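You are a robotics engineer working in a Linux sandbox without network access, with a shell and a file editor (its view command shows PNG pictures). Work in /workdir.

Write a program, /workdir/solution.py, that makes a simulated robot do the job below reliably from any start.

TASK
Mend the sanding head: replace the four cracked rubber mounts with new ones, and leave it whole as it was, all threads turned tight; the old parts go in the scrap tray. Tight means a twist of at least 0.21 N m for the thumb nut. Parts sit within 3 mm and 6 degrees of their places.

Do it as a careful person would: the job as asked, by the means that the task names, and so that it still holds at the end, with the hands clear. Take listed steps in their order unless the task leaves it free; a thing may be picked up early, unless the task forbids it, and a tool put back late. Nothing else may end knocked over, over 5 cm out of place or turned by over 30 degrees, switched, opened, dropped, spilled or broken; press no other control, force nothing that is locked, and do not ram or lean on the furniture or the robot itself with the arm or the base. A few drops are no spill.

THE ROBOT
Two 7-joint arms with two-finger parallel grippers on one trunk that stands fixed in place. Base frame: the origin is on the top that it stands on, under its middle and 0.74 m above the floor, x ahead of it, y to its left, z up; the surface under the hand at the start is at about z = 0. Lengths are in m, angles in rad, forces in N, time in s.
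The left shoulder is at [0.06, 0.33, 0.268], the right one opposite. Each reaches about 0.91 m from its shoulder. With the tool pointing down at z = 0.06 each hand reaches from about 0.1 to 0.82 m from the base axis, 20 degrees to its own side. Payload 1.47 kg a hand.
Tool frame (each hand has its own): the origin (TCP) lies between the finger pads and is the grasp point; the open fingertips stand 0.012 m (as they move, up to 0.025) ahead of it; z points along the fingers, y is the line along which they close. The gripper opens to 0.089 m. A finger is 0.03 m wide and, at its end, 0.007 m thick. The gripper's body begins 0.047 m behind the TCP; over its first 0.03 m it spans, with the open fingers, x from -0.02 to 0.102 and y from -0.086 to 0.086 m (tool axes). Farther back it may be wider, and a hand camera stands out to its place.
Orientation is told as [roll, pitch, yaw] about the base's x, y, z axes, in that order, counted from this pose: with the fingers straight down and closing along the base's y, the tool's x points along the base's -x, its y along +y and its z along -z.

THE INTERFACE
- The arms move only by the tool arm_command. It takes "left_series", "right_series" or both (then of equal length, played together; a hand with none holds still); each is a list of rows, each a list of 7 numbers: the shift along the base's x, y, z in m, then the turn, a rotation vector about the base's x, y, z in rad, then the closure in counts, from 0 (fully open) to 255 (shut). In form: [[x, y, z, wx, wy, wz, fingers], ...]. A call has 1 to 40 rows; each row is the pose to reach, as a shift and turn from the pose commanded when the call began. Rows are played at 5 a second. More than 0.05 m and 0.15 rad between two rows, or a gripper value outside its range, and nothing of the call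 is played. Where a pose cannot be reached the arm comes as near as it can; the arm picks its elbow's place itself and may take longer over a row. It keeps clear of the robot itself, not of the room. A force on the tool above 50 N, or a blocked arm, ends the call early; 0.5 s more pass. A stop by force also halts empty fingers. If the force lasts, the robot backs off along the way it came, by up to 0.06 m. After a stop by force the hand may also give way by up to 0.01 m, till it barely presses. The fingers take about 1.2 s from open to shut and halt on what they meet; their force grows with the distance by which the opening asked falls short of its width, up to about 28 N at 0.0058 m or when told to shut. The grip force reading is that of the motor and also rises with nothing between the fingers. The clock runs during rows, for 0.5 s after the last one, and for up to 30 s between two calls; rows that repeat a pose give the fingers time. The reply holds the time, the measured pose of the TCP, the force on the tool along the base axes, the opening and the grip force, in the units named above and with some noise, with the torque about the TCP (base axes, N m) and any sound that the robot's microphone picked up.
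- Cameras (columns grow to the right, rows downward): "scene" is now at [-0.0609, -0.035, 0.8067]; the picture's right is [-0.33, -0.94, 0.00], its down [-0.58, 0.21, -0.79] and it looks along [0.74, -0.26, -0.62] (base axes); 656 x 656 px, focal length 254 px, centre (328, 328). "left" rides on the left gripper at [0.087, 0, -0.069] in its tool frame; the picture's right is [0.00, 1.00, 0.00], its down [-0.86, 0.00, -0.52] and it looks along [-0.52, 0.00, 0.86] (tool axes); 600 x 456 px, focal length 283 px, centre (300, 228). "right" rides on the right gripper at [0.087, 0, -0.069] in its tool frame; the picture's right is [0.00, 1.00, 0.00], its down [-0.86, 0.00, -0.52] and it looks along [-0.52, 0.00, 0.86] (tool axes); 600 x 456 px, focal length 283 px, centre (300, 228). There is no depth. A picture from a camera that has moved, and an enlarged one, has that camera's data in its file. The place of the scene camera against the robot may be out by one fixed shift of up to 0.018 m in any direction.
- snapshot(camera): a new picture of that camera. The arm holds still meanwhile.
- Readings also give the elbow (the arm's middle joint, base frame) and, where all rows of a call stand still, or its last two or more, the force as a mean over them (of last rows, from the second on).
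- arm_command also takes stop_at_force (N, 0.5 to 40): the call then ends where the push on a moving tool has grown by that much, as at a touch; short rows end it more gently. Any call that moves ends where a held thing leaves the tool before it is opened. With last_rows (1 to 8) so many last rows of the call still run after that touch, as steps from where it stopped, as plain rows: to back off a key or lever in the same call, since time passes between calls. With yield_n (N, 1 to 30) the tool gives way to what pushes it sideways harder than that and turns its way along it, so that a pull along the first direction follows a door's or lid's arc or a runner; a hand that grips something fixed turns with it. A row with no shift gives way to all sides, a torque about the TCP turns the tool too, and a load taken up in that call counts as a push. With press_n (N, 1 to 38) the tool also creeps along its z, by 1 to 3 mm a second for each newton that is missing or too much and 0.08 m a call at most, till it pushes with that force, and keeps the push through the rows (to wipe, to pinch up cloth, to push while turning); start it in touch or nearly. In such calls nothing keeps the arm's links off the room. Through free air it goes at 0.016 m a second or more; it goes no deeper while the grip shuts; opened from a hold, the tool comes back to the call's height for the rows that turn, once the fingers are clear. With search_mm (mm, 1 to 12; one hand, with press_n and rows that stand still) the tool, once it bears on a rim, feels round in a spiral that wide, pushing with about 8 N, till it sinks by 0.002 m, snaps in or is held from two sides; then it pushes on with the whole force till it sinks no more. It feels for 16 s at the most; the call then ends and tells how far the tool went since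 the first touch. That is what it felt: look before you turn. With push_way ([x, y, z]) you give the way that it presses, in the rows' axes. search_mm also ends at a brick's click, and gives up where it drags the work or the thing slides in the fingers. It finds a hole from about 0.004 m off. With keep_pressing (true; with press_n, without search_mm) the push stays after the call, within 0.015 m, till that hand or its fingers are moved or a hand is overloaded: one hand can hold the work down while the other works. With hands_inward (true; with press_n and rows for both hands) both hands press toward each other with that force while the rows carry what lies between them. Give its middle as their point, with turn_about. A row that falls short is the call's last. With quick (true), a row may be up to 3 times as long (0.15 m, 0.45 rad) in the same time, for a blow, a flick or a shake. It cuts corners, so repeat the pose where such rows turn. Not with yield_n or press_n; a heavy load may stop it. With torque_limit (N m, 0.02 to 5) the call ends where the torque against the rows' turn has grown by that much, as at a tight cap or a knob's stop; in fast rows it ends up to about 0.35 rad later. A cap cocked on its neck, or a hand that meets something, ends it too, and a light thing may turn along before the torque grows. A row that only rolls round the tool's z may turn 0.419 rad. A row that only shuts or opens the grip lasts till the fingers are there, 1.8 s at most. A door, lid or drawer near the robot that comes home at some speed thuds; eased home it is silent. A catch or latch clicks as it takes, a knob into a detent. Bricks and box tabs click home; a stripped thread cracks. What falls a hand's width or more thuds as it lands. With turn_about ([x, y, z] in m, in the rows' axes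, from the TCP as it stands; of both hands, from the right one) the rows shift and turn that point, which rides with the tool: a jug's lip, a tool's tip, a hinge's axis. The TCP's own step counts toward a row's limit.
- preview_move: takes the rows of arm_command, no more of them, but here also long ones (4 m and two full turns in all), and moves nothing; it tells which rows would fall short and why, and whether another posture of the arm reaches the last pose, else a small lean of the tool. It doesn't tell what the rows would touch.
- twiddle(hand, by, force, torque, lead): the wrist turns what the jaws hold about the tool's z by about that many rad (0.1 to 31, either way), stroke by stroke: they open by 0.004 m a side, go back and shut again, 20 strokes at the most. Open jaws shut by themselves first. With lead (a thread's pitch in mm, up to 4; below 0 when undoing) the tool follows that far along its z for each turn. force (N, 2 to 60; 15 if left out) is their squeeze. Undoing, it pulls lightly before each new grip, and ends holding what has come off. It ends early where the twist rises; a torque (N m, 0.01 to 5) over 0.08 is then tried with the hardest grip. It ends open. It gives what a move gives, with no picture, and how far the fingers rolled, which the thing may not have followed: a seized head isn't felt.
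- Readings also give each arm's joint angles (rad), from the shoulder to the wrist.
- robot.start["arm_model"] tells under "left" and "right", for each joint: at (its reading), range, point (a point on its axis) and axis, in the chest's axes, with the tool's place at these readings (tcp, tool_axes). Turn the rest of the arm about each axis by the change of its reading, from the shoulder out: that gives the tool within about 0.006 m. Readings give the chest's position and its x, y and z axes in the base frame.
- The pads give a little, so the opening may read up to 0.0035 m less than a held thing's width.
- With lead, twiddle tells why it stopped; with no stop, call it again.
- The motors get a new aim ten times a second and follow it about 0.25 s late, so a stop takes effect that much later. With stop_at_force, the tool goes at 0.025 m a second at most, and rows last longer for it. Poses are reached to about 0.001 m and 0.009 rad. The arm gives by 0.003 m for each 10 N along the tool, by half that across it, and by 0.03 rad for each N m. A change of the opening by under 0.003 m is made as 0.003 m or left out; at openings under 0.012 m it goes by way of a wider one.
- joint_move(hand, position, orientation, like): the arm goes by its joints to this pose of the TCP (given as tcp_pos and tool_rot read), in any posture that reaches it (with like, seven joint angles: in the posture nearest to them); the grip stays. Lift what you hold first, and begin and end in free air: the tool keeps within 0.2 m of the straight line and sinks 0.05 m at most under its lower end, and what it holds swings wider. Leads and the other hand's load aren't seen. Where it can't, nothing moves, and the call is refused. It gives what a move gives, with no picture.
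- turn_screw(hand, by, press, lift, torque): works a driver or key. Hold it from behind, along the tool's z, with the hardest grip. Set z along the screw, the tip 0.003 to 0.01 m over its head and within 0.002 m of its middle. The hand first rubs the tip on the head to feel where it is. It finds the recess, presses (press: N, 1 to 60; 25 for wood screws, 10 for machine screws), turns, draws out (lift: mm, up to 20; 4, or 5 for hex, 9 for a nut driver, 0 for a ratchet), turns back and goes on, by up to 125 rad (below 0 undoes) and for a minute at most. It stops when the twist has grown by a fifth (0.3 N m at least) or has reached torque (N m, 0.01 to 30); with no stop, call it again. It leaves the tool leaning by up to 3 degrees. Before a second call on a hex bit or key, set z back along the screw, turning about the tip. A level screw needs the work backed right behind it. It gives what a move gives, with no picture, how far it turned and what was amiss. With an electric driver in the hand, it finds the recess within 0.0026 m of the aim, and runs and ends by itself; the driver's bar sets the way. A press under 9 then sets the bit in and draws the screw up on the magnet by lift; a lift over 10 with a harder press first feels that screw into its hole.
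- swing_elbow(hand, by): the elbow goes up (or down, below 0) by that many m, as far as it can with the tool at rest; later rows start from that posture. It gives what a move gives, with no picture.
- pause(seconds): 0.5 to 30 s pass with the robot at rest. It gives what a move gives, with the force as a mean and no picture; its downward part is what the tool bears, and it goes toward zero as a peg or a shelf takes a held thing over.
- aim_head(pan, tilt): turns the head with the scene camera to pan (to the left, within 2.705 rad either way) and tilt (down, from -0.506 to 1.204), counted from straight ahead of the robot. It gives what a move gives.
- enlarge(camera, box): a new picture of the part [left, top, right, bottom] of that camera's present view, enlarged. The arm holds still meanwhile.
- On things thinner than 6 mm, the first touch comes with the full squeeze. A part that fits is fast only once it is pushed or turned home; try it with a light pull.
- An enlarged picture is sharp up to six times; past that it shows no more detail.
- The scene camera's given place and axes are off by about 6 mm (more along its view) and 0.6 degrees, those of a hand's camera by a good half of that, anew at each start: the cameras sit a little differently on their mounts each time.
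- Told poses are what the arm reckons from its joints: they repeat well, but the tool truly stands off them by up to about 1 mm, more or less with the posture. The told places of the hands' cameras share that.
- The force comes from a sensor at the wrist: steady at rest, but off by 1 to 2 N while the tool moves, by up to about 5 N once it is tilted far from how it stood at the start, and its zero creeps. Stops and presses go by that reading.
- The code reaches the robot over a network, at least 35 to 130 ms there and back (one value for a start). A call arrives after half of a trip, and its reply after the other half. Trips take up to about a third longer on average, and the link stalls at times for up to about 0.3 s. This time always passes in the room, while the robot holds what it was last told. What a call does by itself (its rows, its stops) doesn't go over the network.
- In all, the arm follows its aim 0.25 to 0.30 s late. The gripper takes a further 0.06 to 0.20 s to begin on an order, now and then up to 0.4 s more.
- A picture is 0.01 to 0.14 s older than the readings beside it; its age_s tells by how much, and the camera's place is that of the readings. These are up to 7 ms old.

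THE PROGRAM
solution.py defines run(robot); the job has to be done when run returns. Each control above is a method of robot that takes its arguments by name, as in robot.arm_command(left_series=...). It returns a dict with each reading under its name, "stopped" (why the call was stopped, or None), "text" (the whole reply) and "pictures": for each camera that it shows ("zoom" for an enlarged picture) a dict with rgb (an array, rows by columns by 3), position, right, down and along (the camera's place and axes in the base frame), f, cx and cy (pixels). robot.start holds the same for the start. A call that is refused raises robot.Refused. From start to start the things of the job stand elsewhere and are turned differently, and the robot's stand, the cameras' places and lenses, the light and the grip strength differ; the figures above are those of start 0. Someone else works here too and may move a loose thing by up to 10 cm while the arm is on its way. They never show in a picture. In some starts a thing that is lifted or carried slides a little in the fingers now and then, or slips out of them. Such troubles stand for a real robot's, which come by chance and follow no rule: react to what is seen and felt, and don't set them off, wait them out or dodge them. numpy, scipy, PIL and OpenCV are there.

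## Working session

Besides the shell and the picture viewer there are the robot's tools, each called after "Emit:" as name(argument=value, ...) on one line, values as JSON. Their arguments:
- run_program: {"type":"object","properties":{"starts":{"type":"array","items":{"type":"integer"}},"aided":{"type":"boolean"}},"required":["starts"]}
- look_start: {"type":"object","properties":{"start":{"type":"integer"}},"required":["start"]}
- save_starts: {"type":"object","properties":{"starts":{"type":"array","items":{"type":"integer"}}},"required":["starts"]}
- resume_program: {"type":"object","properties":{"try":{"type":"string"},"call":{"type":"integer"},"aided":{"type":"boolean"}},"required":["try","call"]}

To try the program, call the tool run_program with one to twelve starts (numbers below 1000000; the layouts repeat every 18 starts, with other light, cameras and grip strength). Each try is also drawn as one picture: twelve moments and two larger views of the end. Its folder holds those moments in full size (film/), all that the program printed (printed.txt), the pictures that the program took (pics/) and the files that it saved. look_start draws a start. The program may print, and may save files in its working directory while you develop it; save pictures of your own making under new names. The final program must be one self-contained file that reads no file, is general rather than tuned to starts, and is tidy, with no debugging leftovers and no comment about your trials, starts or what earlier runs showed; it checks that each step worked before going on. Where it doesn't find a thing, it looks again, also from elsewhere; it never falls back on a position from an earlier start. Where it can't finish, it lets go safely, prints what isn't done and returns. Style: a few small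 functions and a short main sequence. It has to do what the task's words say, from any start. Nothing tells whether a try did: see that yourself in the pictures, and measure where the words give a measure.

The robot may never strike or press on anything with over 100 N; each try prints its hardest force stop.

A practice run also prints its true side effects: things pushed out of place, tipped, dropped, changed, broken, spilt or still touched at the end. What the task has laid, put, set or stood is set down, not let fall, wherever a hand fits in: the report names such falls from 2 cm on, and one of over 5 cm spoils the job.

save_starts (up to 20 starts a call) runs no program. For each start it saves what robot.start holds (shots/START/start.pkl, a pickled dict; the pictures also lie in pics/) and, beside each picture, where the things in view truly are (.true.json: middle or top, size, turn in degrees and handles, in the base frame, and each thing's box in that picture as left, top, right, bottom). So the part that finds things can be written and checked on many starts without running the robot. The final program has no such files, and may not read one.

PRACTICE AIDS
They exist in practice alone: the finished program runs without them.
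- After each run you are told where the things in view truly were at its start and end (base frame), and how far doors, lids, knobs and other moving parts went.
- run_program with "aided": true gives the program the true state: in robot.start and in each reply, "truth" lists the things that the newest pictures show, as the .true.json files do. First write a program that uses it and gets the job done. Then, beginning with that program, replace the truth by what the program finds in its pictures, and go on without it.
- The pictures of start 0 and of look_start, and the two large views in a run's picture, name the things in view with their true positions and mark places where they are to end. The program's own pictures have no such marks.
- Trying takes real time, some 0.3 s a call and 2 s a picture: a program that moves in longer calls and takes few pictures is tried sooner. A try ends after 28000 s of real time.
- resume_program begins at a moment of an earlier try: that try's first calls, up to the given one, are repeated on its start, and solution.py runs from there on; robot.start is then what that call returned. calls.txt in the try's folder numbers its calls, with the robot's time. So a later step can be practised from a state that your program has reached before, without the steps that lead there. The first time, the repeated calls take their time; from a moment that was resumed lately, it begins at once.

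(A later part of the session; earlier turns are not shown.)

Emit:
run_program(starts=[3080,3081,3082,3083,3084,3085,3086,3087,3088,3089,3091,3095], aided=true)

```text
start 3080: the program ran to its end; ended at 1556 s after 807 calls; force stops 0; side effects: none; picture: runs/058_start3080/film.png
truly, at the start (base frame, m): new rubber mount middle [0.54, 0.275, 0.028], turned 61.0 degrees; new rubber mount middle [0.501, 0.297, 0.028], turned 61.0 degrees; new rubber mount middle [0.462, 0.319, 0.028], turned 61.0 degrees; new rubber mount middle [0.422, 0.341, 0.028], turned 61.0 degrees; pad plate middle [0.484, 0.435, 0.109], turned 45.0 degrees; sanding pad middle [0.484, 0.435, 0.124], turned 45.0 degrees; cracked rubber mount middle [0.453, 0.378, 0.092], turned 45.0 degrees; cracked rubber mount middle [0.428, 0.404, 0.092], turned 45.0 degrees; cracked rubber mount middle [0.515, 0.491, 0.092], turned 45.0 degrees; scrap tray top [0.588, 0.559, 0.004], turned -82.0 degrees; leaflet middle [0.287, 0.706, 0.133], turned 38.0 degrees; leaflet middle [-0.006, 0.459, 0.811], turned 45.0 degrees
truly, at the end (base frame, m): new rubber mount middle [0.541, 0.466, 0.092], turned -105.0 degrees; new rubber mount middle [0.515, 0.491, 0.092], turned 49.0 degrees; new rubber mount middle [0.428, 0.404, 0.092], turned 60.0 degrees; new rubber mount middle [0.355, 0.363, 0.008], turned -106.0 degrees; pad plate middle [0.644, 0.368, 0.005], turned 45.0 degrees; thick washer middle [0.454, 0.199, 0.003], turned 45.0 degrees; thumb nut middle [0.284, 0.05, 0.006], turned -62.0 degrees; sanding pad middle [0.358, 0.146, 0.017], turned -45.0 degrees; cracked rubber mount middle [0.453, 0.378, 0.092], turned -35.0 degrees; cracked rubber mount middle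 [0.618, 0.586, 0.022], turned 13.0 degrees; cracked rubber mount middle [0.623, 0.539, 0.012], turned -7.0 degrees; cracked rubber mount middle [0.57, 0.523, 0.017], turned 178.0 degrees; scrap tray top [0.591, 0.561, 0.004], turned -82.0 degrees; spares block middle [0.472, 0.29, 0.008], turned 61.0 degrees; scrap tray middle [0.591, 0.561, 0.015], turned -82.0 degrees; leaflet middle [0.287, 0.706, 0.133], turned 38.0 degrees
Stopped: practice ends here. Not done: put together, check and withdraw

start 3081: the program ran to its end; ended at 1244 s after 654 calls; force stops 0; side effects: none; picture: runs/058_start3081/film.png
truly, at the start (base frame, m): new rubber mount middle [0.46, 0.228, 0.028], turned 34.0 degrees; new rubber mount middle [0.435, 0.265, 0.028], turned 34.0 degrees; new rubber mount middle [0.41, 0.303, 0.028], turned 34.0 degrees; new rubber mount middle [0.384, 0.34, 0.028], turned 34.0 degrees; pad plate middle [0.484, 0.435, 0.109], turned 45.0 degrees; sanding pad middle [0.484, 0.435, 0.124], turned 45.0 degrees; cracked rubber mount middle [0.453, 0.378, 0.092], turned 45.0 degrees; cracked rubber mount middle [0.515, 0.491, 0.092], turned 45.0 degrees; scrap tray top [0.6, 0.567, 0.004], turned 54.0 degrees; leaflet middle [0.301, 0.653, 0.133], turned 38.0 degrees
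truly, at the end (base frame, m): new rubber mount middle [0.453, 0.378, 0.092], turned -121.0 degrees; new rubber mount middle [0.516, 0.491, 0.092], turned -136.0 degrees; new rubber mount middle [0.428, 0.404, 0.092], turned -120.0 degrees; new rubber mount middle [0.541, 0.466, 0.092], turned -90.0 degrees; pad plate middle [0.655, 0.399, 0.005], turned 45.0 degrees; thick washer middle [0.527, 0.315, 0.003], turned -44.0 degrees; thumb nut middle [0.569, 0.273, 0.006], turned 33.0 degrees; sanding pad middle [0.346, 0.135, 0.017], turned -45.0 degrees; cracked rubber mount middle [0.564, 0.568, 0.022], turned 150.0 degrees; cracked rubber mount middle [0.611, 0.533, 0.022], turned 150.0 degrees; cracked rubber mount middle [0.587, 0.602, 0.022], turned 44.0 degrees; cracked rubber mount middle [0.64, 0.579, 0.012], turned -15.0 degrees; scrap tray top [0.6, 0.567, 0.004], turned 54.0 degrees; spares block middle [0.405, 0.273, 0.008], turned 34.0 degrees; scrap tray middle [0.6, 0.567, 0.015], turned 54.0 degrees; leaflet middle [0.301, 0.653, 0.133], turned 38.0 degrees
Stopped: practice ends here. Not done: put together, check and withdraw

start 3082: the program ran to its end; ended at 1135 s after 593 calls; force stops 0; side effects: none; picture: runs/058_start3082/film.png
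truly, at the start (base frame, m): new rubber mount middle [0.274, -0.42, 0.028], turned -47.0 degrees; new rubber mount middle [0.307, -0.389, 0.028], turned -47.0 degrees; new rubber mount middle [0.339, -0.359, 0.028], turned -47.0 degrees; new rubber mount middle [0.372, -0.328, 0.028], turned -47.0 degrees; pad plate middle [0.506, -0.414, 0.109], turned -45.0 degrees; sanding pad middle [0.506, -0.414, 0.124], turned -45.0 degrees; cracked rubber mount middle [0.449, -0.383, 0.092], turned -45.0 degrees; cracked rubber mount middle [0.474, -0.357, 0.092], turned -45.0 degrees; cracked rubber mount middle [0.537, -0.47, 0.092], turned -45.0 degrees; cracked rubber mount middle [0.562, -0.445, 0.092], turned -45.0 degrees; scrap tray top [0.61, -0.56, 0.004], turned -40.0 degrees; leaflet middle [0.757, -0.207, 0.133], turned -49.0 degrees; spares block middle [0.309, -0.359, 0.008], turned -47.0 degrees
truly, at the end (base frame, m): new rubber mount middle [0.401, -0.389, 0.008], turned 164.0 degrees; new rubber mount middle [0.307, -0.389, 0.028], turned -47.0 degrees; new rubber mount middle [0.562, -0.445, 0.092], turned -45.0 degrees; new rubber mount middle [0.474, -0.358, 0.092], turned -120.0 degrees; pad plate middle [0.449, -0.583, 0.005], turned -45.0 degrees; thick washer middle [0.364, -0.478, 0.003], turned -45.0 degrees; thumb nut middle [0.503, -0.255, 0.006], turned 42.0 degrees; sanding pad middle [0.258, -0.117, 0.017], turned 45.0 degrees; cracked rubber mount middle [0.614, -0.525, 0.022], turned 45.0 degrees; cracked rubber mount middle [0.575, -0.569, 0.012], turned -136.0 degrees; cracked rubber mount middle [0.605, -0.595, 0.022], turned -45.0 degrees; spares block middle [0.309, -0.359, 0.008], turned -47.0 degrees; scrap tray middle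 [0.61, -0.56, 0.015], turned -40.0 degrees; leaflet middle [0.757, -0.207, 0.133], turned -49.0 degrees
Stopped: the new mount is not in the fingers. Not done: fit new mounts, put together, check and withdraw

start 3083: the program ran to its end; ended at 452 s after 296 calls; force stops 0; side effects: none; picture: runs/058_start3083/film.png
truly, at the start (base frame, m): new rubber mount middle [0.351, -0.393, 0.028], turned -40.0 degrees; new rubber mount middle [0.38, -0.359, 0.028], turned -40.0 degrees; new rubber mount middle [0.409, -0.325, 0.028], turned -40.0 degrees; new rubber mount middle [0.438, -0.291, 0.028], turned -40.0 degrees; pad plate middle [0.506, -0.414, 0.109], turned -45.0 degrees; sanding pad middle [0.506, -0.414, 0.124], turned -45.0 degrees; cracked rubber mount middle [0.449, -0.383, 0.092], turned -45.0 degrees; cracked rubber mount middle [0.537, -0.47, 0.092], turned -45.0 degrees; scrap tray top [0.617, -0.55, 0.004], turned -52.0 degrees; leaflet middle [0.705, -0.258, 0.133], turned -47.0 degrees; spares block middle [0.379, -0.329, 0.008], turned -40.0 degrees; scrap tray middle [0.617, -0.55, 0.015], turned -52.0 degrees
truly, at the end (base frame, m): new rubber mount middle [0.351, -0.393, 0.028], turned -40.0 degrees; new rubber mount middle [0.445, -0.314, 0.028], turned -52.0 degrees; pad plate middle [0.506, -0.414, 0.109], turned -45.0 degrees; thick washer middle [0.506, -0.414, 0.117], turned -45.0 degrees; thumb nut middle [0.506, -0.414, 0.126], turned -45.0 degrees; sanding pad middle [0.445, -0.314, 0.035], turned 25.0 degrees; cracked rubber mount middle [0.449, -0.383, 0.092], turned -45.0 degrees; cracked rubber mount middle [0.474, -0.357, 0.092], turned -45.0 degrees; cracked rubber mount middle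 [0.537, -0.47, 0.092], turned -45.0 degrees; cracked rubber mount middle [0.562, -0.445, 0.092], turned -45.0 degrees; spares block middle [0.379, -0.329, 0.008], turned -40.0 degrees; leaflet middle [0.705, -0.258, 0.133], turned -47.0 degrees; scrap tray middle [0.617, -0.55, 0.015], turned -52.0 degrees
Stopped: the hand does not get round the pad. Not done: take apart, scrap old mounts, fit new mounts, put together, check and withdraw

start 3084: the program ran to its end; ended at 1267 s after 666 calls; force stops 0; side effects: none; picture: runs/058_start3084/film.png
truly, at the start (base frame, m): new rubber mount middle [0.495, 0.246, 0.028], turned 46.0 degrees; new rubber mount middle [0.463, 0.277, 0.028], turned 46.0 degrees; new rubber mount middle [0.43, 0.308, 0.028], turned 46.0 degrees; new rubber mount middle [0.398, 0.339, 0.028], turned 46.0 degrees; pad plate middle [0.484, 0.435, 0.109], turned 45.0 degrees; sanding pad middle [0.484, 0.435, 0.124], turned 45.0 degrees; cracked rubber mount middle [0.453, 0.378, 0.092], turned 45.0 degrees; cracked rubber mount middle [0.515, 0.492, 0.092], turned 45.0 degrees; scrap tray top [0.634, 0.426, 0.004], turned -22.0 degrees; leaflet middle [0.327, 0.689, 0.133], turned 59.0 degrees; leaflet middle [-0.006, 0.459, 0.811], turned 45.0 degrees
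truly, at the end (base frame, m): new rubber mount middle [0.54, 0.466, 0.092], turned -120.0 degrees; new rubber mount middle [0.516, 0.492, 0.092], turned 45.0 degrees; new rubber mount middle [0.428, 0.403, 0.092], turned -120.0 degrees; new rubber mount middle [0.453, 0.378, 0.092], turned -154.0 degrees; pad plate middle [0.537, 0.623, 0.005], turned -45.0 degrees; thick washer middle [0.57, 0.294, 0.003], turned 18.0 degrees; thumb nut middle [0.284, 0.049, 0.006], turned -24.0 degrees; sanding pad middle [0.358, 0.145, 0.017], turned -45.0 degrees; cracked rubber mount middle [0.627, 0.461, 0.022], turned -30.0 degrees; cracked rubber mount middle [0.61, 0.407, 0.012], turned -19.0 degrees; cracked rubber mount middle [0.664, 0.446, 0.022], turned -30.0 degrees; cracked rubber mount middle [0.619, 0.4, 0.021], turned 75.0 degrees; scrap tray top [0.635, 0.426, 0.004], turned -22.0 degrees; spares block middle [0.433, 0.278, 0.008], turned 46.0 degrees; scrap tray middle [0.635, 0.426, 0.015], turned -22.0 degrees; leaflet middle [0.327, 0.689, 0.133], turned 59.0 degrees
Stopped: practice ends here. Not done: put together, check and withdraw

start 3085: the program ran to its end; ended at 1293 s after 697 calls; force stops 0; side effects: mount old2 was dropped, not set down; picture: runs/058_start3085/film.png
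truly, at the start (base frame, m): new rubber mount middle [0.492, 0.23, 0.028], turned 48.0 degrees; new rubber mount middle [0.458, 0.26, 0.028], turned 48.0 degrees; new rubber mount middle [0.425, 0.29, 0.028], turned 48.0 degrees; new rubber mount middle [0.391, 0.32, 0.028], turned 48.0 degrees; pad plate middle [0.484, 0.435, 0.109], turned 45.0 degrees; sanding pad middle [0.484, 0.435, 0.124], turned 45.0 degrees; cracked rubber mount middle [0.453, 0.378, 0.092], turned 45.0 degrees; cracked rubber mount middle [0.428, 0.404, 0.092], turned 45.0 degrees; cracked rubber mount middle [0.541, 0.466, 0.092], turned 45.0 degrees; cracked rubber mount middle [0.515, 0.492, 0.092], turned 45.0 degrees; scrap tray top [0.554, 0.579, 0.004], turned -98.0 degrees; leaflet middle [0.273, 0.698, 0.133], turned 40.0 degrees; leaflet middle [-0.006, 0.459, 0.811], turned 45.0 degrees
truly, at the end (base frame, m): new rubber mount middle [0.541, 0.466, 0.092], turned -120.0 degrees; new rubber mount middle [0.428, 0.404, 0.092], turned -120.0 degrees; new rubber mount middle [0.516, 0.492, 0.092], turned -129.0 degrees; new rubber mount middle [0.453, 0.378, 0.092], turned 135.0 degrees; pad plate middle [0.654, 0.4, 0.005], turned 45.0 degrees; thick washer middle [0.527, 0.315, 0.003], turned -44.0 degrees; thumb nut middle [0.57, 0.271, 0.006], turned 119.0 degrees; sanding pad middle [0.357, 0.145, 0.017], turned -45.0 degrees; cracked rubber mount middle [0.521, 0.564, 0.022], turned -15.0 degrees; cracked rubber mount middle [0.581, 0.556, 0.022], turned 174.0 degrees; cracked rubber mount middle [0.595, 0.583, 0.012], turned -33.0 degrees; cracked rubber mount middle [0.57, 0.612, 0.012], turned 41.0 degrees; scrap tray top [0.554, 0.579, 0.004], turned -98.0 degrees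; spares block middle [0.428, 0.261, 0.008], turned 48.0 degrees; scrap tray middle [0.554, 0.579, 0.015], turned -98.0 degrees; leaflet middle [0.273, 0.698, 0.133], turned 40.0 degrees
Stopped: practice ends here. Not done: put together, check and withdraw

start 3086: the program ran to its end; ended at 1251 s after 607 calls; force stops 0; side effects: none; picture: runs/058_start3086/film.png
truly, at the start (base frame, m): new rubber mount middle [0.378, -0.437, 0.028], turned -36.0 degrees; new rubber mount middle [0.404, -0.401, 0.028], turned -36.0 degrees; new rubber mount middle [0.431, -0.364, 0.028], turned -36.0 degrees; new rubber mount middle [0.457, -0.328, 0.028], turned -36.0 degrees; pad plate middle [0.541, -0.449, 0.109], turned -45.0 degrees; sanding pad middle [0.541, -0.449, 0.124], turned -45.0 degrees; cracked rubber mount middle [0.484, -0.418, 0.092], turned -45.0 degrees; cracked rubber mount middle [0.572, -0.506, 0.092], turned -45.0 degrees; scrap tray top [0.46, -0.563, 0.004], turned -124.0 degrees; scrap tray middle [0.46, -0.563, 0.015], turned -124.0 degrees; spares block middle [0.401, -0.371, 0.008], turned -36.0 degrees; leaflet middle [0.699, -0.292, 0.133], turned -48.0 degrees; leaflet middle [0.565, 0.042, 0.811], turned -45.0 degrees
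truly, at the end (base frame, m): new rubber mount middle [0.485, -0.418, 0.092], turned -44.0 degrees; new rubber mount middle [0.597, -0.48, 0.092], turned -30.0 degrees; new rubber mount middle [0.51, -0.393, 0.092], turned -135.0 degrees; new rubber mount middle [0.572, -0.506, 0.092], turned -3.0 degrees; pad plate middle [0.602, -0.651, 0.005], turned 45.0 degrees; thick washer middle [0.335, -0.512, 0.003], turned -45.0 degrees; thumb nut middle [0.273, 0.018, 0.006], turned 53.0 degrees; sanding pad middle [0.304, -0.1, 0.017], turned 45.0 degrees; cracked rubber mount middle [0.425, -0.564, 0.022], turned -30.0 degrees; cracked rubber mount middle [0.448, -0.53, 0.022], turned -30.0 degrees; cracked rubber mount middle [0.499, -0.563, 0.012], turned -120.0 degrees; scrap tray top [0.461, -0.564, 0.004], turned -124.0 degrees; spares block middle [0.401, -0.37, 0.008], turned -36.0 degrees; scrap tray middle [0.461, -0.564, 0.015], turned -124.0 degrees; leaflet middle [0.699, -0.292, 0.133], turned -48.0 degrees; walnut panel middle [0.767, -0.682, 0.047], turned -45.0 degrees
Stopped: practice ends here. Not done: put together, check and withdraw

start 3087: the program ran to its end; ended at 995 s after 490 calls; force stops 0; side effects: mount old0 was dropped, not set down; picture: runs/058_start3087/film.png
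truly, at the start (base frame, m): new rubber mount middle [0.494, 0.241, 0.028], turned 46.0 degrees; new rubber mount middle [0.462, 0.273, 0.028], turned 46.0 degrees; new rubber mount middle [0.429, 0.304, 0.028], turned 46.0 degrees; new rubber mount middle [0.397, 0.335, 0.028], turned 46.0 degrees; pad plate middle [0.484, 0.435, 0.109], turned 45.0 degrees; sanding pad middle [0.484, 0.435, 0.124], turned 45.0 degrees; cracked rubber mount middle [0.453, 0.378, 0.092], turned 45.0 degrees; cracked rubber mount middle [0.428, 0.404, 0.092], turned 45.0 degrees; scrap tray top [0.589, 0.58, 0.004], turned 54.0 degrees; leaflet middle [0.333, 0.609, 0.133], turned 42.0 degrees; spares block middle [0.431, 0.274, 0.008], turned 46.0 degrees
truly, at the end (base frame, m): new rubber mount middle [0.541, 0.466, 0.092], turned -124.0 degrees; new rubber mount middle [0.515, 0.491, 0.092], turned 46.0 degrees; new rubber mount middle [0.428, 0.404, 0.092], turned -119.0 degrees; new rubber mount middle [0.453, 0.378, 0.092], turned 135.0 degrees; pad plate middle [0.644, 0.389, 0.005], turned 45.0 degrees; thick washer middle [0.548, 0.293, 0.003], turned 45.0 degrees; thumb nut middle [0.283, 0.049, 0.006], turned -136.0 degrees; sanding pad middle [0.358, 0.144, 0.017], turned -45.0 degrees; cracked rubber mount middle [0.571, 0.548, 0.012], turned 6.0 degrees; cracked rubber mount middle [0.553, 0.583, 0.022], turned -60.0 degrees; cracked rubber mount middle [0.576, 0.614, 0.022], turned 0.0 degrees; cracked rubber mount middle [0.625, 0.58, 0.022], turned -31.0 degrees; scrap tray top [0.589, 0.581, 0.004], turned 54.0 degrees; spares block middle [0.431, 0.274, 0.008], turned 46.0 degrees; leaflet middle [0.333, 0.609, 0.133], turned 42.0 degrees; scrap tray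 middle [0.589, 0.581, 0.015], turned 54.0 degrees
Stopped: practice ends here. Not done: put together, check and withdraw

start 3088: the program ran to its end; ended at 982 s after 517 calls; force stops 0; side effects: none; picture: runs/058_start3088/film.png
truly, at the start (base frame, m): new rubber mount middle [0.513, 0.248, 0.028], turned 56.0 degrees; new rubber mount middle [0.475, 0.273, 0.028], turned 56.0 degrees; new rubber mount middle [0.438, 0.298, 0.028], turned 56.0 degrees; new rubber mount middle [0.4, 0.323, 0.028], turned 56.0 degrees; pad plate middle [0.484, 0.435, 0.109], turned 45.0 degrees; sanding pad middle [0.484, 0.435, 0.124], turned 45.0 degrees; cracked rubber mount middle [0.515, 0.492, 0.092], turned 45.0 degrees; scrap tray top [0.65, 0.52, 0.004], turned 39.0 degrees; leaflet middle [0.314, 0.652, 0.133], turned 45.0 degrees; spares block middle [0.445, 0.269, 0.008], turned 56.0 degrees
truly, at the end (base frame, m): new rubber mount middle [0.453, 0.379, 0.092], turned -106.0 degrees; new rubber mount middle [0.427, 0.404, 0.092], turned 45.0 degrees; new rubber mount middle [0.515, 0.492, 0.092], turned -121.0 degrees; new rubber mount middle [0.541, 0.466, 0.092], turned 136.0 degrees; pad plate middle [0.644, 0.348, 0.005], turned 45.0 degrees; thick washer middle [0.548, 0.357, 0.003], turned -45.0 degrees; thumb nut middle [0.283, 0.048, 0.006], turned -61.0 degrees; sanding pad middle [0.358, 0.145, 0.017], turned -45.0 degrees; cracked rubber mount middle [0.624, 0.54, 0.012], turned 134.0 degrees; cracked rubber mount middle [0.652, 0.483, 0.022], turned 135.0 degrees; cracked rubber mount middle [0.646, 0.556, 0.022], turned -15.0 degrees; cracked rubber mount middle [0.682, 0.508, 0.022], turned -66.0 degrees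; scrap tray top [0.65, 0.52, 0.004], turned 39.0 degrees; spares block middle [0.446, 0.269, 0.008], turned 56.0 degrees; scrap tray middle [0.65, 0.52, 0.015], turned 39.0 degrees; leaflet middle [0.314, 0.652, 0.133], turned 45.0 degrees
Stopped: practice ends here. Not done: put together, check and withdraw

start 3089: the program ran to its end; ended at 863 s after 385 calls; force stops 0; side effects: mount old0 was dropped, not set down; picture: runs/058_start3089/film.png
truly, at the start (base frame, m): new rubber mount middle [0.353, -0.331, 0.028], turned -45.0 degrees; new rubber mount middle [0.385, -0.299, 0.028], turned -45.0 degrees; new rubber mount middle [0.416, -0.267, 0.028], turned -45.0 degrees; new rubber mount middle [0.448, -0.236, 0.028], turned -45.0 degrees; pad plate middle [0.506, -0.414, 0.109], turned -45.0 degrees; sanding pad middle [0.506, -0.414, 0.124], turned -45.0 degrees; cracked rubber mount middle [0.449, -0.383, 0.092], turned -45.0 degrees; cracked rubber mount middle [0.474, -0.357, 0.092], turned -45.0 degrees; cracked rubber mount middle [0.537, -0.47, 0.092], turned -45.0 degrees; scrap tray top [0.593, -0.554, 0.004], turned 147.0 degrees; spares block middle [0.386, -0.269, 0.008], turned -45.0 degrees; scrap tray middle [0.593, -0.554, 0.015], turned 147.0 degrees; leaflet middle [0.693, -0.246, 0.133], turned -46.0 degrees; walnut panel middle [0.696, -0.682, 0.047], turned -45.0 degrees
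truly, at the end (base frame, m): new rubber mount middle [0.353, -0.331, 0.028], turned -45.0 degrees; new rubber mount middle [0.385, -0.299, 0.028], turned -45.0 degrees; new rubber mount middle [0.416, -0.267, 0.028], turned -45.0 degrees; new rubber mount middle [0.448, -0.236, 0.028], turned -45.0 degrees; pad plate middle [0.385, -0.498, 0.005], turned -45.0 degrees; thick washer middle [0.3, -0.393, 0.003], turned -45.0 degrees; thumb nut middle [0.449, -0.626, 0.006], turned 120.0 degrees; sanding pad middle [0.257, -0.181, 0.017], turned -18.0 degrees; cracked rubber mount middle [0.564, -0.534, 0.022], turned 52.0 degrees; cracked rubber mount middle [0.56, -0.568, 0.022], turned 135.0 degrees; cracked rubber mount middle [0.626, -0.54, 0.022], turned 45.0 degrees; cracked rubber mount middle [0.594, -0.59, 0.022], turned 93.0 degrees; scrap tray top [0.593, -0.554, 0.004], turned 147.0 degrees; scrap tray middle [0.593, -0.554, 0.015], turned 147.0 degrees; walnut panel middle [0.696, -0.682, 0.047], turned -45.0 degrees; walnut panel middle [0.732, -0.647, 0.047], turned -45.0 degrees
Stopped: the lying mount is not where it was left. Not done: scrap old mounts, fit new mounts, put together, check and withdraw

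start 3091: the program ran to its end; ended at 455 s after 182 calls; force stops 0; side effects: mount old1 was dropped, not set down; picture: runs/058_start3091/film.png
truly, at the start (base frame, m): new rubber mount middle [0.331, -0.321, 0.028], turned -50.0 degrees; new rubber mount middle [0.366, -0.292, 0.028], turned -50.0 degrees; new rubber mount middle [0.4, -0.263, 0.028], turned -50.0 degrees; new rubber mount middle [0.434, -0.233, 0.028], turned -50.0 degrees; pad plate middle [0.47, -0.378, 0.109], turned -45.0 degrees; sanding pad middle [0.47, -0.378, 0.124], turned -45.0 degrees; cracked rubber mount middle [0.414, -0.347, 0.092], turned -45.0 degrees; cracked rubber mount middle [0.439, -0.322, 0.092], turned -45.0 degrees; cracked rubber mount middle [0.501, -0.435, 0.092], turned -45.0 degrees; scrap tray top [0.569, -0.496, 0.004], turned 114.0 degrees; leaflet middle [0.683, -0.211, 0.133], turned -56.0 degrees; spares block middle [0.37, -0.262, 0.008], turned -50.0 degrees
truly, at the end (base frame, m): new rubber mount middle [0.331, -0.321, 0.028], turned -50.0 degrees; new rubber mount middle [0.366, -0.292, 0.028], turned -50.0 degrees; new rubber mount middle [0.4, -0.263, 0.028], turned -50.0 degrees; new rubber mount middle [0.434, -0.233, 0.028], turned -50.0 degrees; pad plate middle [0.361, -0.473, 0.005], turned -45.0 degrees; thick washer middle [0.415, -0.59, 0.003], turned -72.0 degrees; thumb nut middle [0.478, -0.633, 0.006], turned -150.0 degrees; sanding pad middle [0.255, -0.114, 0.017], turned 45.0 degrees; cracked rubber mount middle [0.414, -0.347, 0.092], turned -45.0 degrees; cracked rubber mount middle [0.768, -0.478, 0.008], turned 73.0 degrees; cracked rubber mount middle [0.501, -0.435, 0.092], turned -45.0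 degrees; cracked rubber mount middle [0.588, -0.465, 0.022], turned 30.0 degrees; scrap tray top [0.569, -0.496, 0.004], turned 114.0 degrees; walnut panel middle [0.696, -0.612, 0.047], turned -45.0 degrees; scrap tray middle [0.569, -0.496, 0.015], turned 114.0 degrees; walnut panel middle [0.661, -0.647, 0.047], turned -45.0 degrees
Stopped: the mount was not found. Not done: scrap old mounts, fit new mounts, put together, check and withdraw

start 3095: the program ran to its end; ended at 916 s after 450 calls; force stops 0; side effects: none; picture: runs/058_start3095/film.png
truly, at the start (base frame, m): new rubber mount middle [0.342, -0.409, 0.028], turned -29.0 degrees; new rubber mount middle [0.364, -0.369, 0.028], turned -29.0 degrees; new rubber mount middle [0.386, -0.33, 0.028], turned -29.0 degrees; new rubber mount middle [0.407, -0.291, 0.028], turned -29.0 degrees; pad plate middle [0.506, -0.414, 0.109], turned -45.0 degrees; sanding pad middle [0.506, -0.414, 0.124], turned -45.0 degrees; cracked rubber mount middle [0.449, -0.383, 0.092], turned -45.0 degrees; cracked rubber mount middle [0.537, -0.47, 0.092], turned -45.0 degrees; scrap tray top [0.571, -0.571, 0.004], turned 29.0 degrees; spares block middle [0.357, -0.34, 0.008], turned -29.0 degrees; leaflet middle [0.733, -0.256, 0.133], turned -34.0 degrees; scrap tray middle [0.571, -0.571, 0.015], turned 29.0 degrees
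truly, at the end (base frame, m): new rubber mount middle [0.449, -0.383, 0.092], turned -45.0 degrees; new rubber mount middle [0.562, -0.445, 0.092], turned -30.0 degrees; new rubber mount middle [0.475, -0.357, 0.092], turned -72.0 degrees; new rubber mount middle [0.537, -0.47, 0.092], turned 60.0 degrees; pad plate middle [0.407, -0.562, 0.005], turned -45.0 degrees; thick washer middle [0.418, -0.467, 0.003], turned -135.0 degrees; thumb nut middle [0.259, -0.052, 0.006], turned 31.0 degrees; sanding pad middle [0.333, -0.148, 0.017], turned 45.0 degrees; cracked rubber mount middle [0.54, -0.554, 0.022], turned 115.0 degrees; cracked rubber mount middle [0.568, -0.606, 0.022], turned -60.0 degrees; cracked rubber mount middle [0.582, -0.548, 0.012], turned -154.0 degrees; cracked rubber mount middle [0.603, -0.587, 0.022], turned -60.0 degrees; scrap tray top [0.572, -0.571, 0.004], turned 29.0 degrees; spares block middle [0.358, -0.34, 0.008], turned -29.0 degrees; scrap tray middle [0.572, -0.571, 0.015], turned 29.0 degrees; leaflet middle [0.733, -0.256, 0.133], turned -34.0 degrees
Stopped: practice ends here. Not done: put together, check and withdraw
```

```bash
cd /workdir; python3 ev.py 058_start3080,058_start3082,058_start3083 70 | cut -c1-170
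```

```text
== 058_start3080 END calls 807 real 1687 t=1555.6 searches 1 homes 4 err mean 13.4
    206 DROP old mount row 3 of 4
    207 RAISE Lost the old mount is not in the fingers in set_down
    208 SEARCH mount
    216 spot mount score 0.67 share 0.67 err [1.4 6.3] yaw 0.0 tilt 55 moved 3.4
    216 FOUND mount [0.6234 0.5343 0.03  ] err [1.4 6.3] yaw 0.0 tilt 55
    230 spot old mount score 0.51 share 0.46 err [  2.8 -11.4] yaw 0.0 tilt 55 moved 17.7
    233 spot old mount score 0.51 share 0.46 err [  2.5 -11.4] yaw 0.0 tilt 55 moved 0.3
    238 RAISE Lost the hand does not get round the old mount in pick
    239 SEARCH mount
    247 spot mount score 0.64 share 0.67 err [1.5 6.4] yaw 0.0 tilt 55 moved 3.4
    247 FOUND mount [0.6235 0.5344 0.03  ] err [1.5 6.4] yaw 0.0 tilt 55
    263 NOSPOT old mount score 0.47 share 0.35 err [  2.8 -11.8] yaw 0.0 tilt 56 moved 17.4
    269 spot lying mount score 0.74 share 0.33 err [ 1.2 -0. ] yaw 1.7 tilt 56 moved 5.4
    269 GRAB old mount [0.6242 0.529  0.0307]
    269 HOLD old mount opening 0.030 drawback 0.000 yaw 98
    278 grabbed 0.0152
    286 release old mount dz -10.3
    292 NOSPOT old mount score 0.12 share 0.29 err [1.4 6.1] yaw -0.0 tilt 90 moved 0.0
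    295 spot mount score 0.62 share 0.27 err [2.4 4.2] yaw -0.0 tilt 90 moved 2.2
    295 DELIVERED old mount
    305 DROP old mount row 0 of 4
    306 [pick old mount] w=0.0236 heard: thud
    306 RAISE Lost the old mount is not in the fingers in spot
    307 SEARCH mount
    315 NOSPOT mount score 0.58 share 0.27 err [6.9 1.6] yaw 0.0 tilt 90 moved 6.2
    339 spot mount score 0.59 share 0.27 err [5.8 1.4] yaw 0.0 tilt 90 moved 7.9
    339 FOUND mount [0.5728 0.5644 0.03  ] err [5.8 1.4] yaw 0.0 tilt 90
    356 spot old mount score 0.87 share 1.00 err [ 0.1 -0.7] yaw -0.0 tilt 0 moved 20.0
    383 DELIVERED old mount
    483 DROP new mount row 0 of 12
    484 RAISE Lost the new mount is not in the fingers in insert
    488 SEARCH mount
    497 NOSPOT mount score 0.63 share 0.29 err [ 4.8 -3. ] yaw -0.0 tilt 90 moved 3.3
    524 spot mount score 0.60 share 0.31 err [-3.5 -1.2] yaw 0.0 tilt 90 moved 13.7
    524 FOUND mount [0.5685 0.5638 0.03  ] err [-3.5 -1.2] yaw 0.0 tilt 90
    536 NOSPOT new mount score 0.08 share 0.33 err [52.5 72.8] yaw 0.0 tilt 0 moved 0.0
    544 spot lying mount score 0.82 share 0.67 err [0.4 0.1] yaw -0.3 tilt 90 moved 5.0
    544 GRAB new mount [0.5734 0.5651 0.0199]
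    544 HOLD new mount opening 0.030 drawback 0.000 yaw 200
    553 RAISE Lost the new mount is not in the fingers in grab
    561 SEARCH mount
    576 NOSPOT mount score 0.62 share 0.31 err [-3.2 -1.5] yaw -0.0 tilt 90 moved 14.2
    599 spot mount score 0.65 share 0.62 err [-0.9  6.5] yaw 0.0 tilt 57 moved 11.9
    599 FOUND mount [0.5681 0.5285 0.03  ] err [-0.9  6.5] yaw 0.0 tilt 57
    616 NOSPOT new mount score 0.38 share 0.29 err [34.6 45.8] yaw 0.0 tilt 0 moved 18.3
    622 spot lying mount score 0.75 share 0.36 err [0.2 1.1] yaw 22.5 tilt 58 moved 4.8
    622 GRAB new mount [0.5702 0.5241 0.0297]
    622 HOLD new mount opening 0.030 drawback 0.000 yaw -68
    630 RAISE Lost the new mount is not in the fingers in grab
    638 SEARCH mount
    651 NOSPOT mount score 0.62 share 0.31 err [-4.5 -1.2] yaw 0.0 tilt 90 moved 13.0
    654 NOSPOT mount score 0.12 share 0.00 err [10.5 32.5] yaw -0.0 tilt 0 moved 0.0
    682 spot mount score 0.60 share 0.33 err [-4.5 -1.3] yaw 0.0 tilt 90 moved 13.0
    682 FOUND mount [0.5685 0.5637 0.03  ] err [-4.5 -1.3] yaw 0.0 tilt 90
    693 NOSPOT new mount score 0.07 share 0.27 err [53.5 72.7] yaw -0.0 tilt 0 moved 0.0
    699 spot lying mount score 0.82 share 0.69 err [0.2 0.1] yaw -0.1 tilt 90 moved 4.9
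    699 GRAB new mount [0.5732 0.5651 0.0199]
    699 HOLD new mount opening 0.030 drawback 0.021 yaw -160
    711 grabbed 0.0152
    711 LAY new mount [0.5382 0.3671 0.03  ]
    719 release new mount dz -8.1
    725 NOSPOT new mount score 0.03 share 0.44 err [ -2.8 -98.9] yaw -0.0 tilt 0 moved 0.0
    732 spot lying mount score 0.85 share 0.62 err [ 1.2 -1.1] yaw 42.6 tilt 82 moved 12.6
    732 GRAB new mount [0.5292 0.3759 0.016 ]
    732 HOLD new mount opening 0.030 drawback 0.000 yaw 136
    741 grabbed 0.0152
    741 TIP new mount [0.5292 0.3759 0.016 ]
    741 LAY lying mount [ 0.2313 -0.0682  0.016 ]
    772 tipped
== 058_start3082 END calls 593 real 1264 t=1135.0 searches 0 homes 2 err mean 2.1
    38 spot block score 0.84 share 0.40 err [ 1.2 -0.3] yaw 0.2 tilt 0 moved 16.7
    141 DROP old mount row 6 of 12
    142 RAISE Lost the old mount is not in the fingers in spot
    143 SEARCH mount
    172 NOSPOT mount score 0.50 share 0.12 err [ 64.9 -65.7] yaw -0.0 tilt 0 moved 20.7
    175 spot mount score 0.59 share 0.25 err [ 0.1 -5.4] yaw -0.0 tilt 90 moved 8.9
    175 FOUND mount [ 0.5821 -0.2894  0.03  ] err [ 0.1 -5.4] yaw -0.0 tilt 90
    186 NOSPOT old mount score 0.13 share 0.85 err [-0.9 -4.4] yaw -0.0 tilt 90 moved 0.0
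    189 spot lying mount score 0.83 share 0.65 err [0.3 0.8] yaw -0.0 tilt 90 moved 5.3
    189 GRAB old mount [ 0.5833 -0.2842  0.0148]
    189 HOLD old mount opening 0.030 drawback 0.000 yaw 59
    198 grabbed 0.0151
    205 release old mount dz -13.6
    211 NOSPOT old mount score 0.06 share 0.23 err [ 0.3 -0.4] yaw -0.0 tilt 90 moved 0.0
    214 spot mount score 0.58 share 0.31 err [-3.   3.2] yaw -0.0 tilt 90 moved 4.9
    214 DELIVERED old mount
    224 DROP old mount row 2 of 12
    225 [set_down old mount] w=0.0236 heard: thud
    225 RAISE Lost the old mount is not in the fingers in set_down
    226 SEARCH mount
    234 spot mount score 0.58 share 1.00 err [0.4 0.7] yaw 0.0 tilt 0 moved 6.3
    234 FOUND mount [ 0.5974 -0.5413  0.03  ] err [0.4 0.7] yaw 0.0 tilt 0
    267 DELIVERED old mount
    290 spot block score 0.83 share 0.49 err [ 1.5 -0.8] yaw 0.2 tilt 0 moved 0.6
    315 spot block score 0.84 share 0.42 err [ 1.1 -0.4] yaw 0.2 tilt 0 moved 0.6
    340 spot block score 0.88 share 0.36 err [ 0.8 -0.4] yaw 0.3 tilt 0 moved 0.3
    343 spot new mount score 0.87 share 1.00 err [-0.  -0.3] yaw 0.0 tilt 0 moved 11.2
    350 DROP new mount row 1 of 8
    351 [insert new mount] w=0.0236 heard: thud
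    351 RAISE Lost the new mount is not in the fingers in insert
    355 spot block score 0.90 share 0.49 err [ 1.1 -0.6] yaw 0.1 tilt 0 moved 0.4
    355 SEARCH mount
    363 NOSPOT mount score 0.00 share 0.00 err [ -5.7 -74. ] yaw -0.0 tilt 0 moved 0.0
    369 NOSPOT mount score 0.62 share 0.40 err [2.4 3.6] yaw -0.0 tilt 90 moved 13.6
    390 spot mount score 0.64 share 0.40 err [ 8.4 -7.6] yaw -0.0 tilt 90 moved 28.5
    390 FOUND mount [ 0.4094 -0.3966  0.104 ] err [ 8.4 -7.6] yaw -0.0 tilt 90
    401 NOSPOT new mount score 0.01 share 0.06 err [ 8.4 -7.6] yaw -0.0 tilt 90 moved 0.0
    407 spot lying mount score 0.88 share 0.71 err [0.5 0.1] yaw 0.0 tilt 90 moved 11.0
    407 GRAB new mount [ 0.4015 -0.3889  0.0148]
    407 HOLD new mount opening 0.030 drawback 0.000 yaw 74
    414 RAISE Lost the new mount is not in the fingers in grab
    419 spot block score 0.90 share 0.48 err [ 1.2 -0.5] yaw 0.2 tilt 0 moved 0.1
    419 SEARCH mount
    430 NOSPOT mount score 0.63 share 0.31 err [-0.4 -8.6] yaw 0.0 tilt 90 moved 23.0
    433 NOSPOT mount score 0.62 share 0.38 err [1.7 3.8] yaw 0.0 tilt 90 moved 4.4
    454 spot mount score 0.62 share 0.42 err [ 4.6 -7. ] yaw 0.0 tilt 90 moved 32.2
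    454 FOUND mount [ 0.4056 -0.396   0.104 ] err [ 4.6 -7. ] yaw 0.0 tilt 90
    465 NOSPOT new mount score 0.05 share 0.46 err [ 4.6 -7. ] yaw 0.0 tilt 90 moved 0.0
    468 spot lying mount score 0.87 share 0.70 err [ 1.2 -0.5] yaw -0.4 tilt 90 moved 7.4
    468 GRAB new mount [ 0.4022 -0.3895  0.022 ]
    468 HOLD new mount opening 0.030 drawback 0.021 yaw 74
    476 RAISE Lost the new mount is not in the fingers in grab
    481 spot block score 0.90 share 0.46 err [ 1.  -0.5] yaw 0.2 tilt 0 moved 0.3
    481 SEARCH mount
    492 spot mount score 0.62 share 0.44 err [ 2.1 -9.9] yaw -0.0 tilt 90 moved 21.8
    492 FOUND mount [ 0.4031 -0.3989  0.104 ] err [ 2.1 -9.9] yaw -0.0 tilt 90
    503 NOSPOT new mount score 0.20 share 0.04 err [ 2.1 -9.9] yaw -0.0 tilt 90 moved 0.0
    506 spot lying mount score 0.85 share 0.70 err [ 0.5 -0.3] yaw -0.2 tilt 90 moved 9.8
    506 GRAB new mount [ 0.4015 -0.3893  0.0187]
    506 HOLD new mount opening 0.030 drawback 0.000 yaw 254
    513 RAISE Lost the new mount is not in the fingers in grab
    519 SEARCH mount
    530 spot mount score 0.61 share 0.42 err [ 3.3 -9.4] yaw -0.0 tilt 90 moved 20.4
    530 FOUND mount [ 0.4043 -0.3984  0.104 ] err [ 3.3 -9.4] yaw -0.0 tilt 90
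    541 NOSPOT new mount score 0.04 share 0.08 err [ 3.3 -9.4] yaw -0.0 tilt 90 moved 0.0
    544 spot lying mount score 0.86 share 0.71 err [ 1.  -0.7] yaw -0.1 tilt 90 moved 9.0
    544 GRAB new mount [ 0.402  -0.3897  0.0212]
    544 HOLD new mount opening 0.030 drawback 0.021 yaw 254
    552 RAISE Lost the new mount is not in the fingers in grab
== 058_start3083 END calls 296 real 587 t=451.8 searches 0 homes 0 err mean 4.8
    43 [set_down pad] w=0.0119 stopped in row 7 (right hand): the held thing left the tool; the commanded pose is now the measured one
    43 RAISE Lost the pad is not in the fingers in set_down
    44 SEARCH pad
    55 NOSPOT pad score 0.66 share 0.05 err [-3.9 -2.1] yaw -1.9 tilt 18 moved 22.8
    76 spot pad score 0.74 share 0.48 err [-2.1  2.4] yaw -3.8 tilt 18 moved 3.6
    76 FOUND pad [ 0.4449 -0.3166  0.034 ] err [-2.1  2.4] yaw -3.8 tilt 18
    87 spot pad score 0.80 share 0.60 err [-4.4 -4.6] yaw 0.4 tilt 18 moved 6.6
    90 spot pad score 0.81 share 0.64 err [-4.5 -3.6] yaw 0.2 tilt 18 moved 1.0
    95 RAISE Lost the hand does not get round the pad in pick
    96 SEARCH pad
    104 NOSPOT pad score 0.64 share 0.31 err [-0.8 -1.5] yaw 0.2 tilt 18 moved 5.0
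    107 NOSPOT pad score 0.38 share 0.22 err [ 73.3 -26.4] yaw 0.2 tilt 18 moved 0.0
    125 spot pad score 0.68 share 0.21 err [-3.   2.1] yaw -3.9 tilt 18 moved 1.7
    125 FOUND pad [ 0.442  -0.3149  0.034 ] err [-3.   2.1] yaw -3.9 tilt 18
    137 spot pad score 0.80 share 0.67 err [-4.2 -2.7] yaw 0.1 tilt 16 moved 3.6
    140 spot pad score 0.83 share 0.75 err [-3.7 -2.3] yaw -0.0 tilt 16 moved 0.7
    146 RAISE Lost the hand does not get round the pad in pick
    147 SEARCH pad
    155 NOSPOT pad score 0.69 share 0.01 err [-3.1 -6.2] yaw 0.3 tilt 16 moved 11.1
    158 NOSPOT pad score 0.39 share 0.26 err [ 66.  -11.8] yaw -0.0 tilt 16 moved 0.0
    176 spot pad score 0.69 share 0.30 err [-8.6  0.4] yaw -3.8 tilt 16 moved 9.4
    176 FOUND pad [ 0.4354 -0.3146  0.034 ] err [-8.6  0.4] yaw -3.8 tilt 16
    187 spot pad score 0.83 share 0.71 err [-4.4 -1.1] yaw -0.0 tilt 16 moved 5.4
    190 spot pad score 0.86 share 0.76 err [-4.8 -1. ] yaw -0.3 tilt 16 moved 0.3
    195 RAISE Lost the hand does not get round the pad in pick
    196 SEARCH pad
    204 NOSPOT pad score 0.68 share 0.11 err [-3.4 -6.6] yaw 4.1 tilt 16 moved 12.0
    207 NOSPOT pad score 0.38 share 0.25 err [ 77.5 -20.1] yaw 9.7 tilt 16 moved 0.0
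    225 spot pad score 0.69 share 0.34 err [-8.9  0.9] yaw -4.0 tilt 16 moved 8.5
    225 FOUND pad [ 0.4361 -0.3141  0.034 ] err [-8.9  0.9] yaw -4.0 tilt 16
    236 spot pad score 0.85 share 0.75 err [-4.4 -2.4] yaw -0.1 tilt 16 moved 5.1
    239 spot pad score 0.87 share 0.77 err [-4.4 -2.1] yaw -0.4 tilt 16 moved 0.3
    244 RAISE Lost the hand does not get round the pad in pick
    245 SEARCH pad
    253 NOSPOT pad score 0.68 share 0.06 err [-3.4 -7.4] yaw 4.8 tilt 16 moved 11.9
    256 NOSPOT pad score 0.38 share 0.26 err [ 77.5 -21.1] yaw 9.6 tilt 16 moved 0.0
    274 spot pad score 0.68 share 0.34 err [-8.6  0.3] yaw -4.0 tilt 16 moved 8.0
    274 FOUND pad [ 0.4364 -0.3137  0.034 ] err [-8.6  0.3] yaw -4.0 tilt 16
    285 spot pad score 0.85 share 0.76 err [-3.9 -2.1] yaw -0.3 tilt 16 moved 5.3
    288 spot pad score 0.86 share 0.78 err [-4.7 -2. ] yaw -0.5 tilt 16 moved 0.8
    293 RAISE Lost the hand does not get round the pad in pick
    294 PRINT Stopped: the hand does not get round the pad. Not done: take apart, scrap old mounts, fit new mounts, put together, check and withdraw
```

```bash
cd /workdir && python3 ev.py 058_start3085,058_start3087,058_start3089,058_start3091 48 | grep -v "^ *[0-9]* FOUND" | cut -c1-130
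```

```text
== 058_start3085 END calls 697 real 1433 t=1292.8 searches 0 homes 4 err mean 1.8
    58 spot block score 0.87 share 0.71 err [-0.6 -0.3] yaw -0.1 tilt 0 moved 13.9
    183 DROP old mount row 7 of 8
    184 [pick old mount] w=0.0236 heard: thud
    184 RAISE Lost the old mount is not in the fingers in spot
    185 SEARCH mount
    193 spot mount score 0.56 share 1.00 err [-0.6 -1.1] yaw -0.0 tilt 0 moved 4.9
    226 DELIVERED old mount
    234 DROP old mount row 6 of 8
    235 RAISE Lost the old mount is not in the fingers in spot
    236 SEARCH mount
    244 NOSPOT mount score 0.59 share 0.31 err [-1.9  1.5] yaw 0.0 tilt 90 moved 4.9
    268 spot mount score 0.57 share 0.31 err [-1.8  2.3] yaw 0.0 tilt 90 moved 5.6
    280 NOSPOT old mount score 0.11 share 0.02 err [-1.8  2.3] yaw 0.0 tilt 90 moved 0.0
    283 spot lying mount score 0.84 share 0.69 err [ 1.1 -0.9] yaw -0.8 tilt 90 moved 4.3
    283 GRAB old mount [0.5711 0.6111 0.0286]
    283 HOLD old mount opening 0.030 drawback 0.000 yaw 130
    291 RAISE Lost the old mount is not in the fingers in grab
    292 SEARCH mount
    300 NOSPOT mount score 0.60 share 0.29 err [-1.6 -6.8] yaw -0.0 tilt 90 moved 3.0
    324 spot mount score 0.58 share 0.29 err [ 4.6 -4.6] yaw -0.0 tilt 90 moved 5.9
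    336 NOSPOT old mount score 0.15 share 0.27 err [ 4.6 -3.6] yaw -0.0 tilt 90 moved 0.0
    339 spot lying mount score 0.86 share 0.65 err [ 0.3 -0.8] yaw -0.9 tilt 90 moved 5.1
    339 GRAB old mount [0.5703 0.6102 0.0182]
    339 HOLD old mount opening 0.030 drawback 0.000 yaw 310
    347 RAISE Lost the old mount is not in the fingers in grab
    348 SEARCH mount
    356 NOSPOT mount score 0.59 share 0.29 err [-2.6  3.6] yaw -0.0 tilt 90 moved 4.5
    380 spot mount score 0.58 share 0.27 err [ 3.9 -4.2] yaw -0.0 tilt 90 moved 6.7
    392 NOSPOT old mount score 0.12 share 0.04 err [ 3.9 -4.2] yaw -0.0 tilt 90 moved 0.0
    395 spot lying mount score 0.85 share 0.66 err [ 0.1 -1. ] yaw -0.9 tilt 90 moved 5.0
    395 GRAB old mount [0.5701 0.61   0.0178]
    395 HOLD old mount opening 0.030 drawback 0.000 yaw 130
    403 RAISE Lost the old mount is not in the fingers in grab
    404 SEARCH mount
    412 NOSPOT mount score 0.58 share 0.27 err [ 4.1 -4.1] yaw -0.0 tilt 90 moved 8.8
    436 spot mount score 0.58 share 0.27 err [-1.9  3.2] yaw -0.0 tilt 90 moved 2.8
    448 NOSPOT old mount score 0.09 share 0.33 err [-1.9  3.2] yaw -0.0 tilt 90 moved 0.0
    451 spot lying mount score 0.85 share 0.68 err [ 0.5 -0.3] yaw -0.9 tilt 90 moved 4.3
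    451 GRAB old mount [0.5705 0.6107 0.0285]
    451 HOLD old mount opening 0.030 drawback 0.021 yaw 130
    459 RAISE Lost the old mount is not in the fingers in grab
    460 SEARCH mount
== 058_start3087 END calls 490 real 1239 t=995.1 searches 1 homes 4 err mean 0.7
    154 DROP old mount row 0 of 10
    155 [set_down old mount] w=0.0238 heard: thud
    155 RAISE Lost the old mount is not in the fingers in set_down
    156 SEARCH mount
    165 spot mount score 0.63 share 1.00 err [-0.1 -0.4] yaw 0.0 tilt 0 moved 6.7
    200 DELIVERED old mount
    260 DROP old mount row 4 of 10
    261 [set_down old mount] w=0.0238 heard: thud
    261 RAISE Lost the old mount is not in the fingers in set_down
    262 SEARCH mount
    270 NOSPOT mount score 0.61 share 0.25 err [-1.9  5.5] yaw 0.0 tilt 90 moved 2.8
    296 spot mount score 0.60 share 0.31 err [-1.1  4.8] yaw 0.0 tilt 90 moved 16.4
    310 spot old mount score 0.86 share 1.00 err [-0.3  0.1] yaw -0.0 tilt 0 moved 18.5
    337 DELIVERED old mount
    410 spot new mount score 0.91 share 1.00 err [-0.6  0.4] yaw 0.0 tilt 0 moved 9.1
    419 DROP new mount row 2 of 4
    420 RAISE Lost the new mount is not in the fingers in pick
    433 spot new mount score 0.90 share 1.00 err [-0.3 -0.5] yaw 0.0 tilt 0 moved 9.3
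    461 DELIVERED new mount
    488 PRINT Stopped: practice ends here. Not done: put together, check and withdraw
== 058_start3089 END calls 385 real 1027 t=862.6 searches 0 homes 0 err mean 0.9
    35 spot block score 0.80 share 0.54 err [ 1.  -0.6] yaw 0.3 tilt 0 moved 7.2
    122 DROP old mount row 4 of 8
    123 [set_down old mount] w=0.0235 heard: thud
    123 RAISE Lost the old mount is not in the fingers in set_down
    124 SEARCH mount
    132 spot mount score 0.64 share 1.00 err [1.  0.7] yaw 0.0 tilt 0 moved 4.8
    168 DELIVERED old mount
    219 DROP old mount row 0 of 4
    220 [set_down old mount] w=0.0235 heard: thud
    220 RAISE Lost the old mount is not in the fingers in set_down
    221 SEARCH mount
    250 RAISE Lost the hand does not get round the old mount in pick
    251 SEARCH mount
    281 RAISE Lost the hand does not get round the old mount in pick
    282 SEARCH mount
    312 RAISE Lost the hand does not get round the old mount in pick
    313 SEARCH mount
    342 RAISE Lost the hand does not get round the old mount in pick
    343 SEARCH mount
    372 RAISE Lost the hand does not get round the old mount in pick
    383 NOSPOT lying mount score 0.44 share 0.35 err [-3.2 -0.3] yaw -33.3 tilt 0 moved 3.7
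    383 PRINT Stopped: the lying mount is not where it was left. Not done: scrap old mounts, fit new mounts, put together, check a
== 058_start3091 END calls 182 real 554 t=454.3 searches 0 homes 0 err mean 21.8
    143 DROP old mount row 4 of 9
    144 [pick old mount] w=0.0237 heard: thud
    144 RAISE Lost the old mount is not in the fingers in spot
    145 SEARCH mount
    174 NOSPOT mount score 0.49 share 0.06 err [-19.1 -48.5] yaw -0.0 tilt 90 moved 38.2
    180 spot mount score 0.50 share 0.23 err [  68.6 -107.2] yaw 0.0 tilt 0 moved 11.2
    180 RAISE Unfinished the mount was not found in search
    180 PRINT Stopped: the mount was not found. Not done: scrap old mounts, fit new mounts, put together, check and withdraw
```

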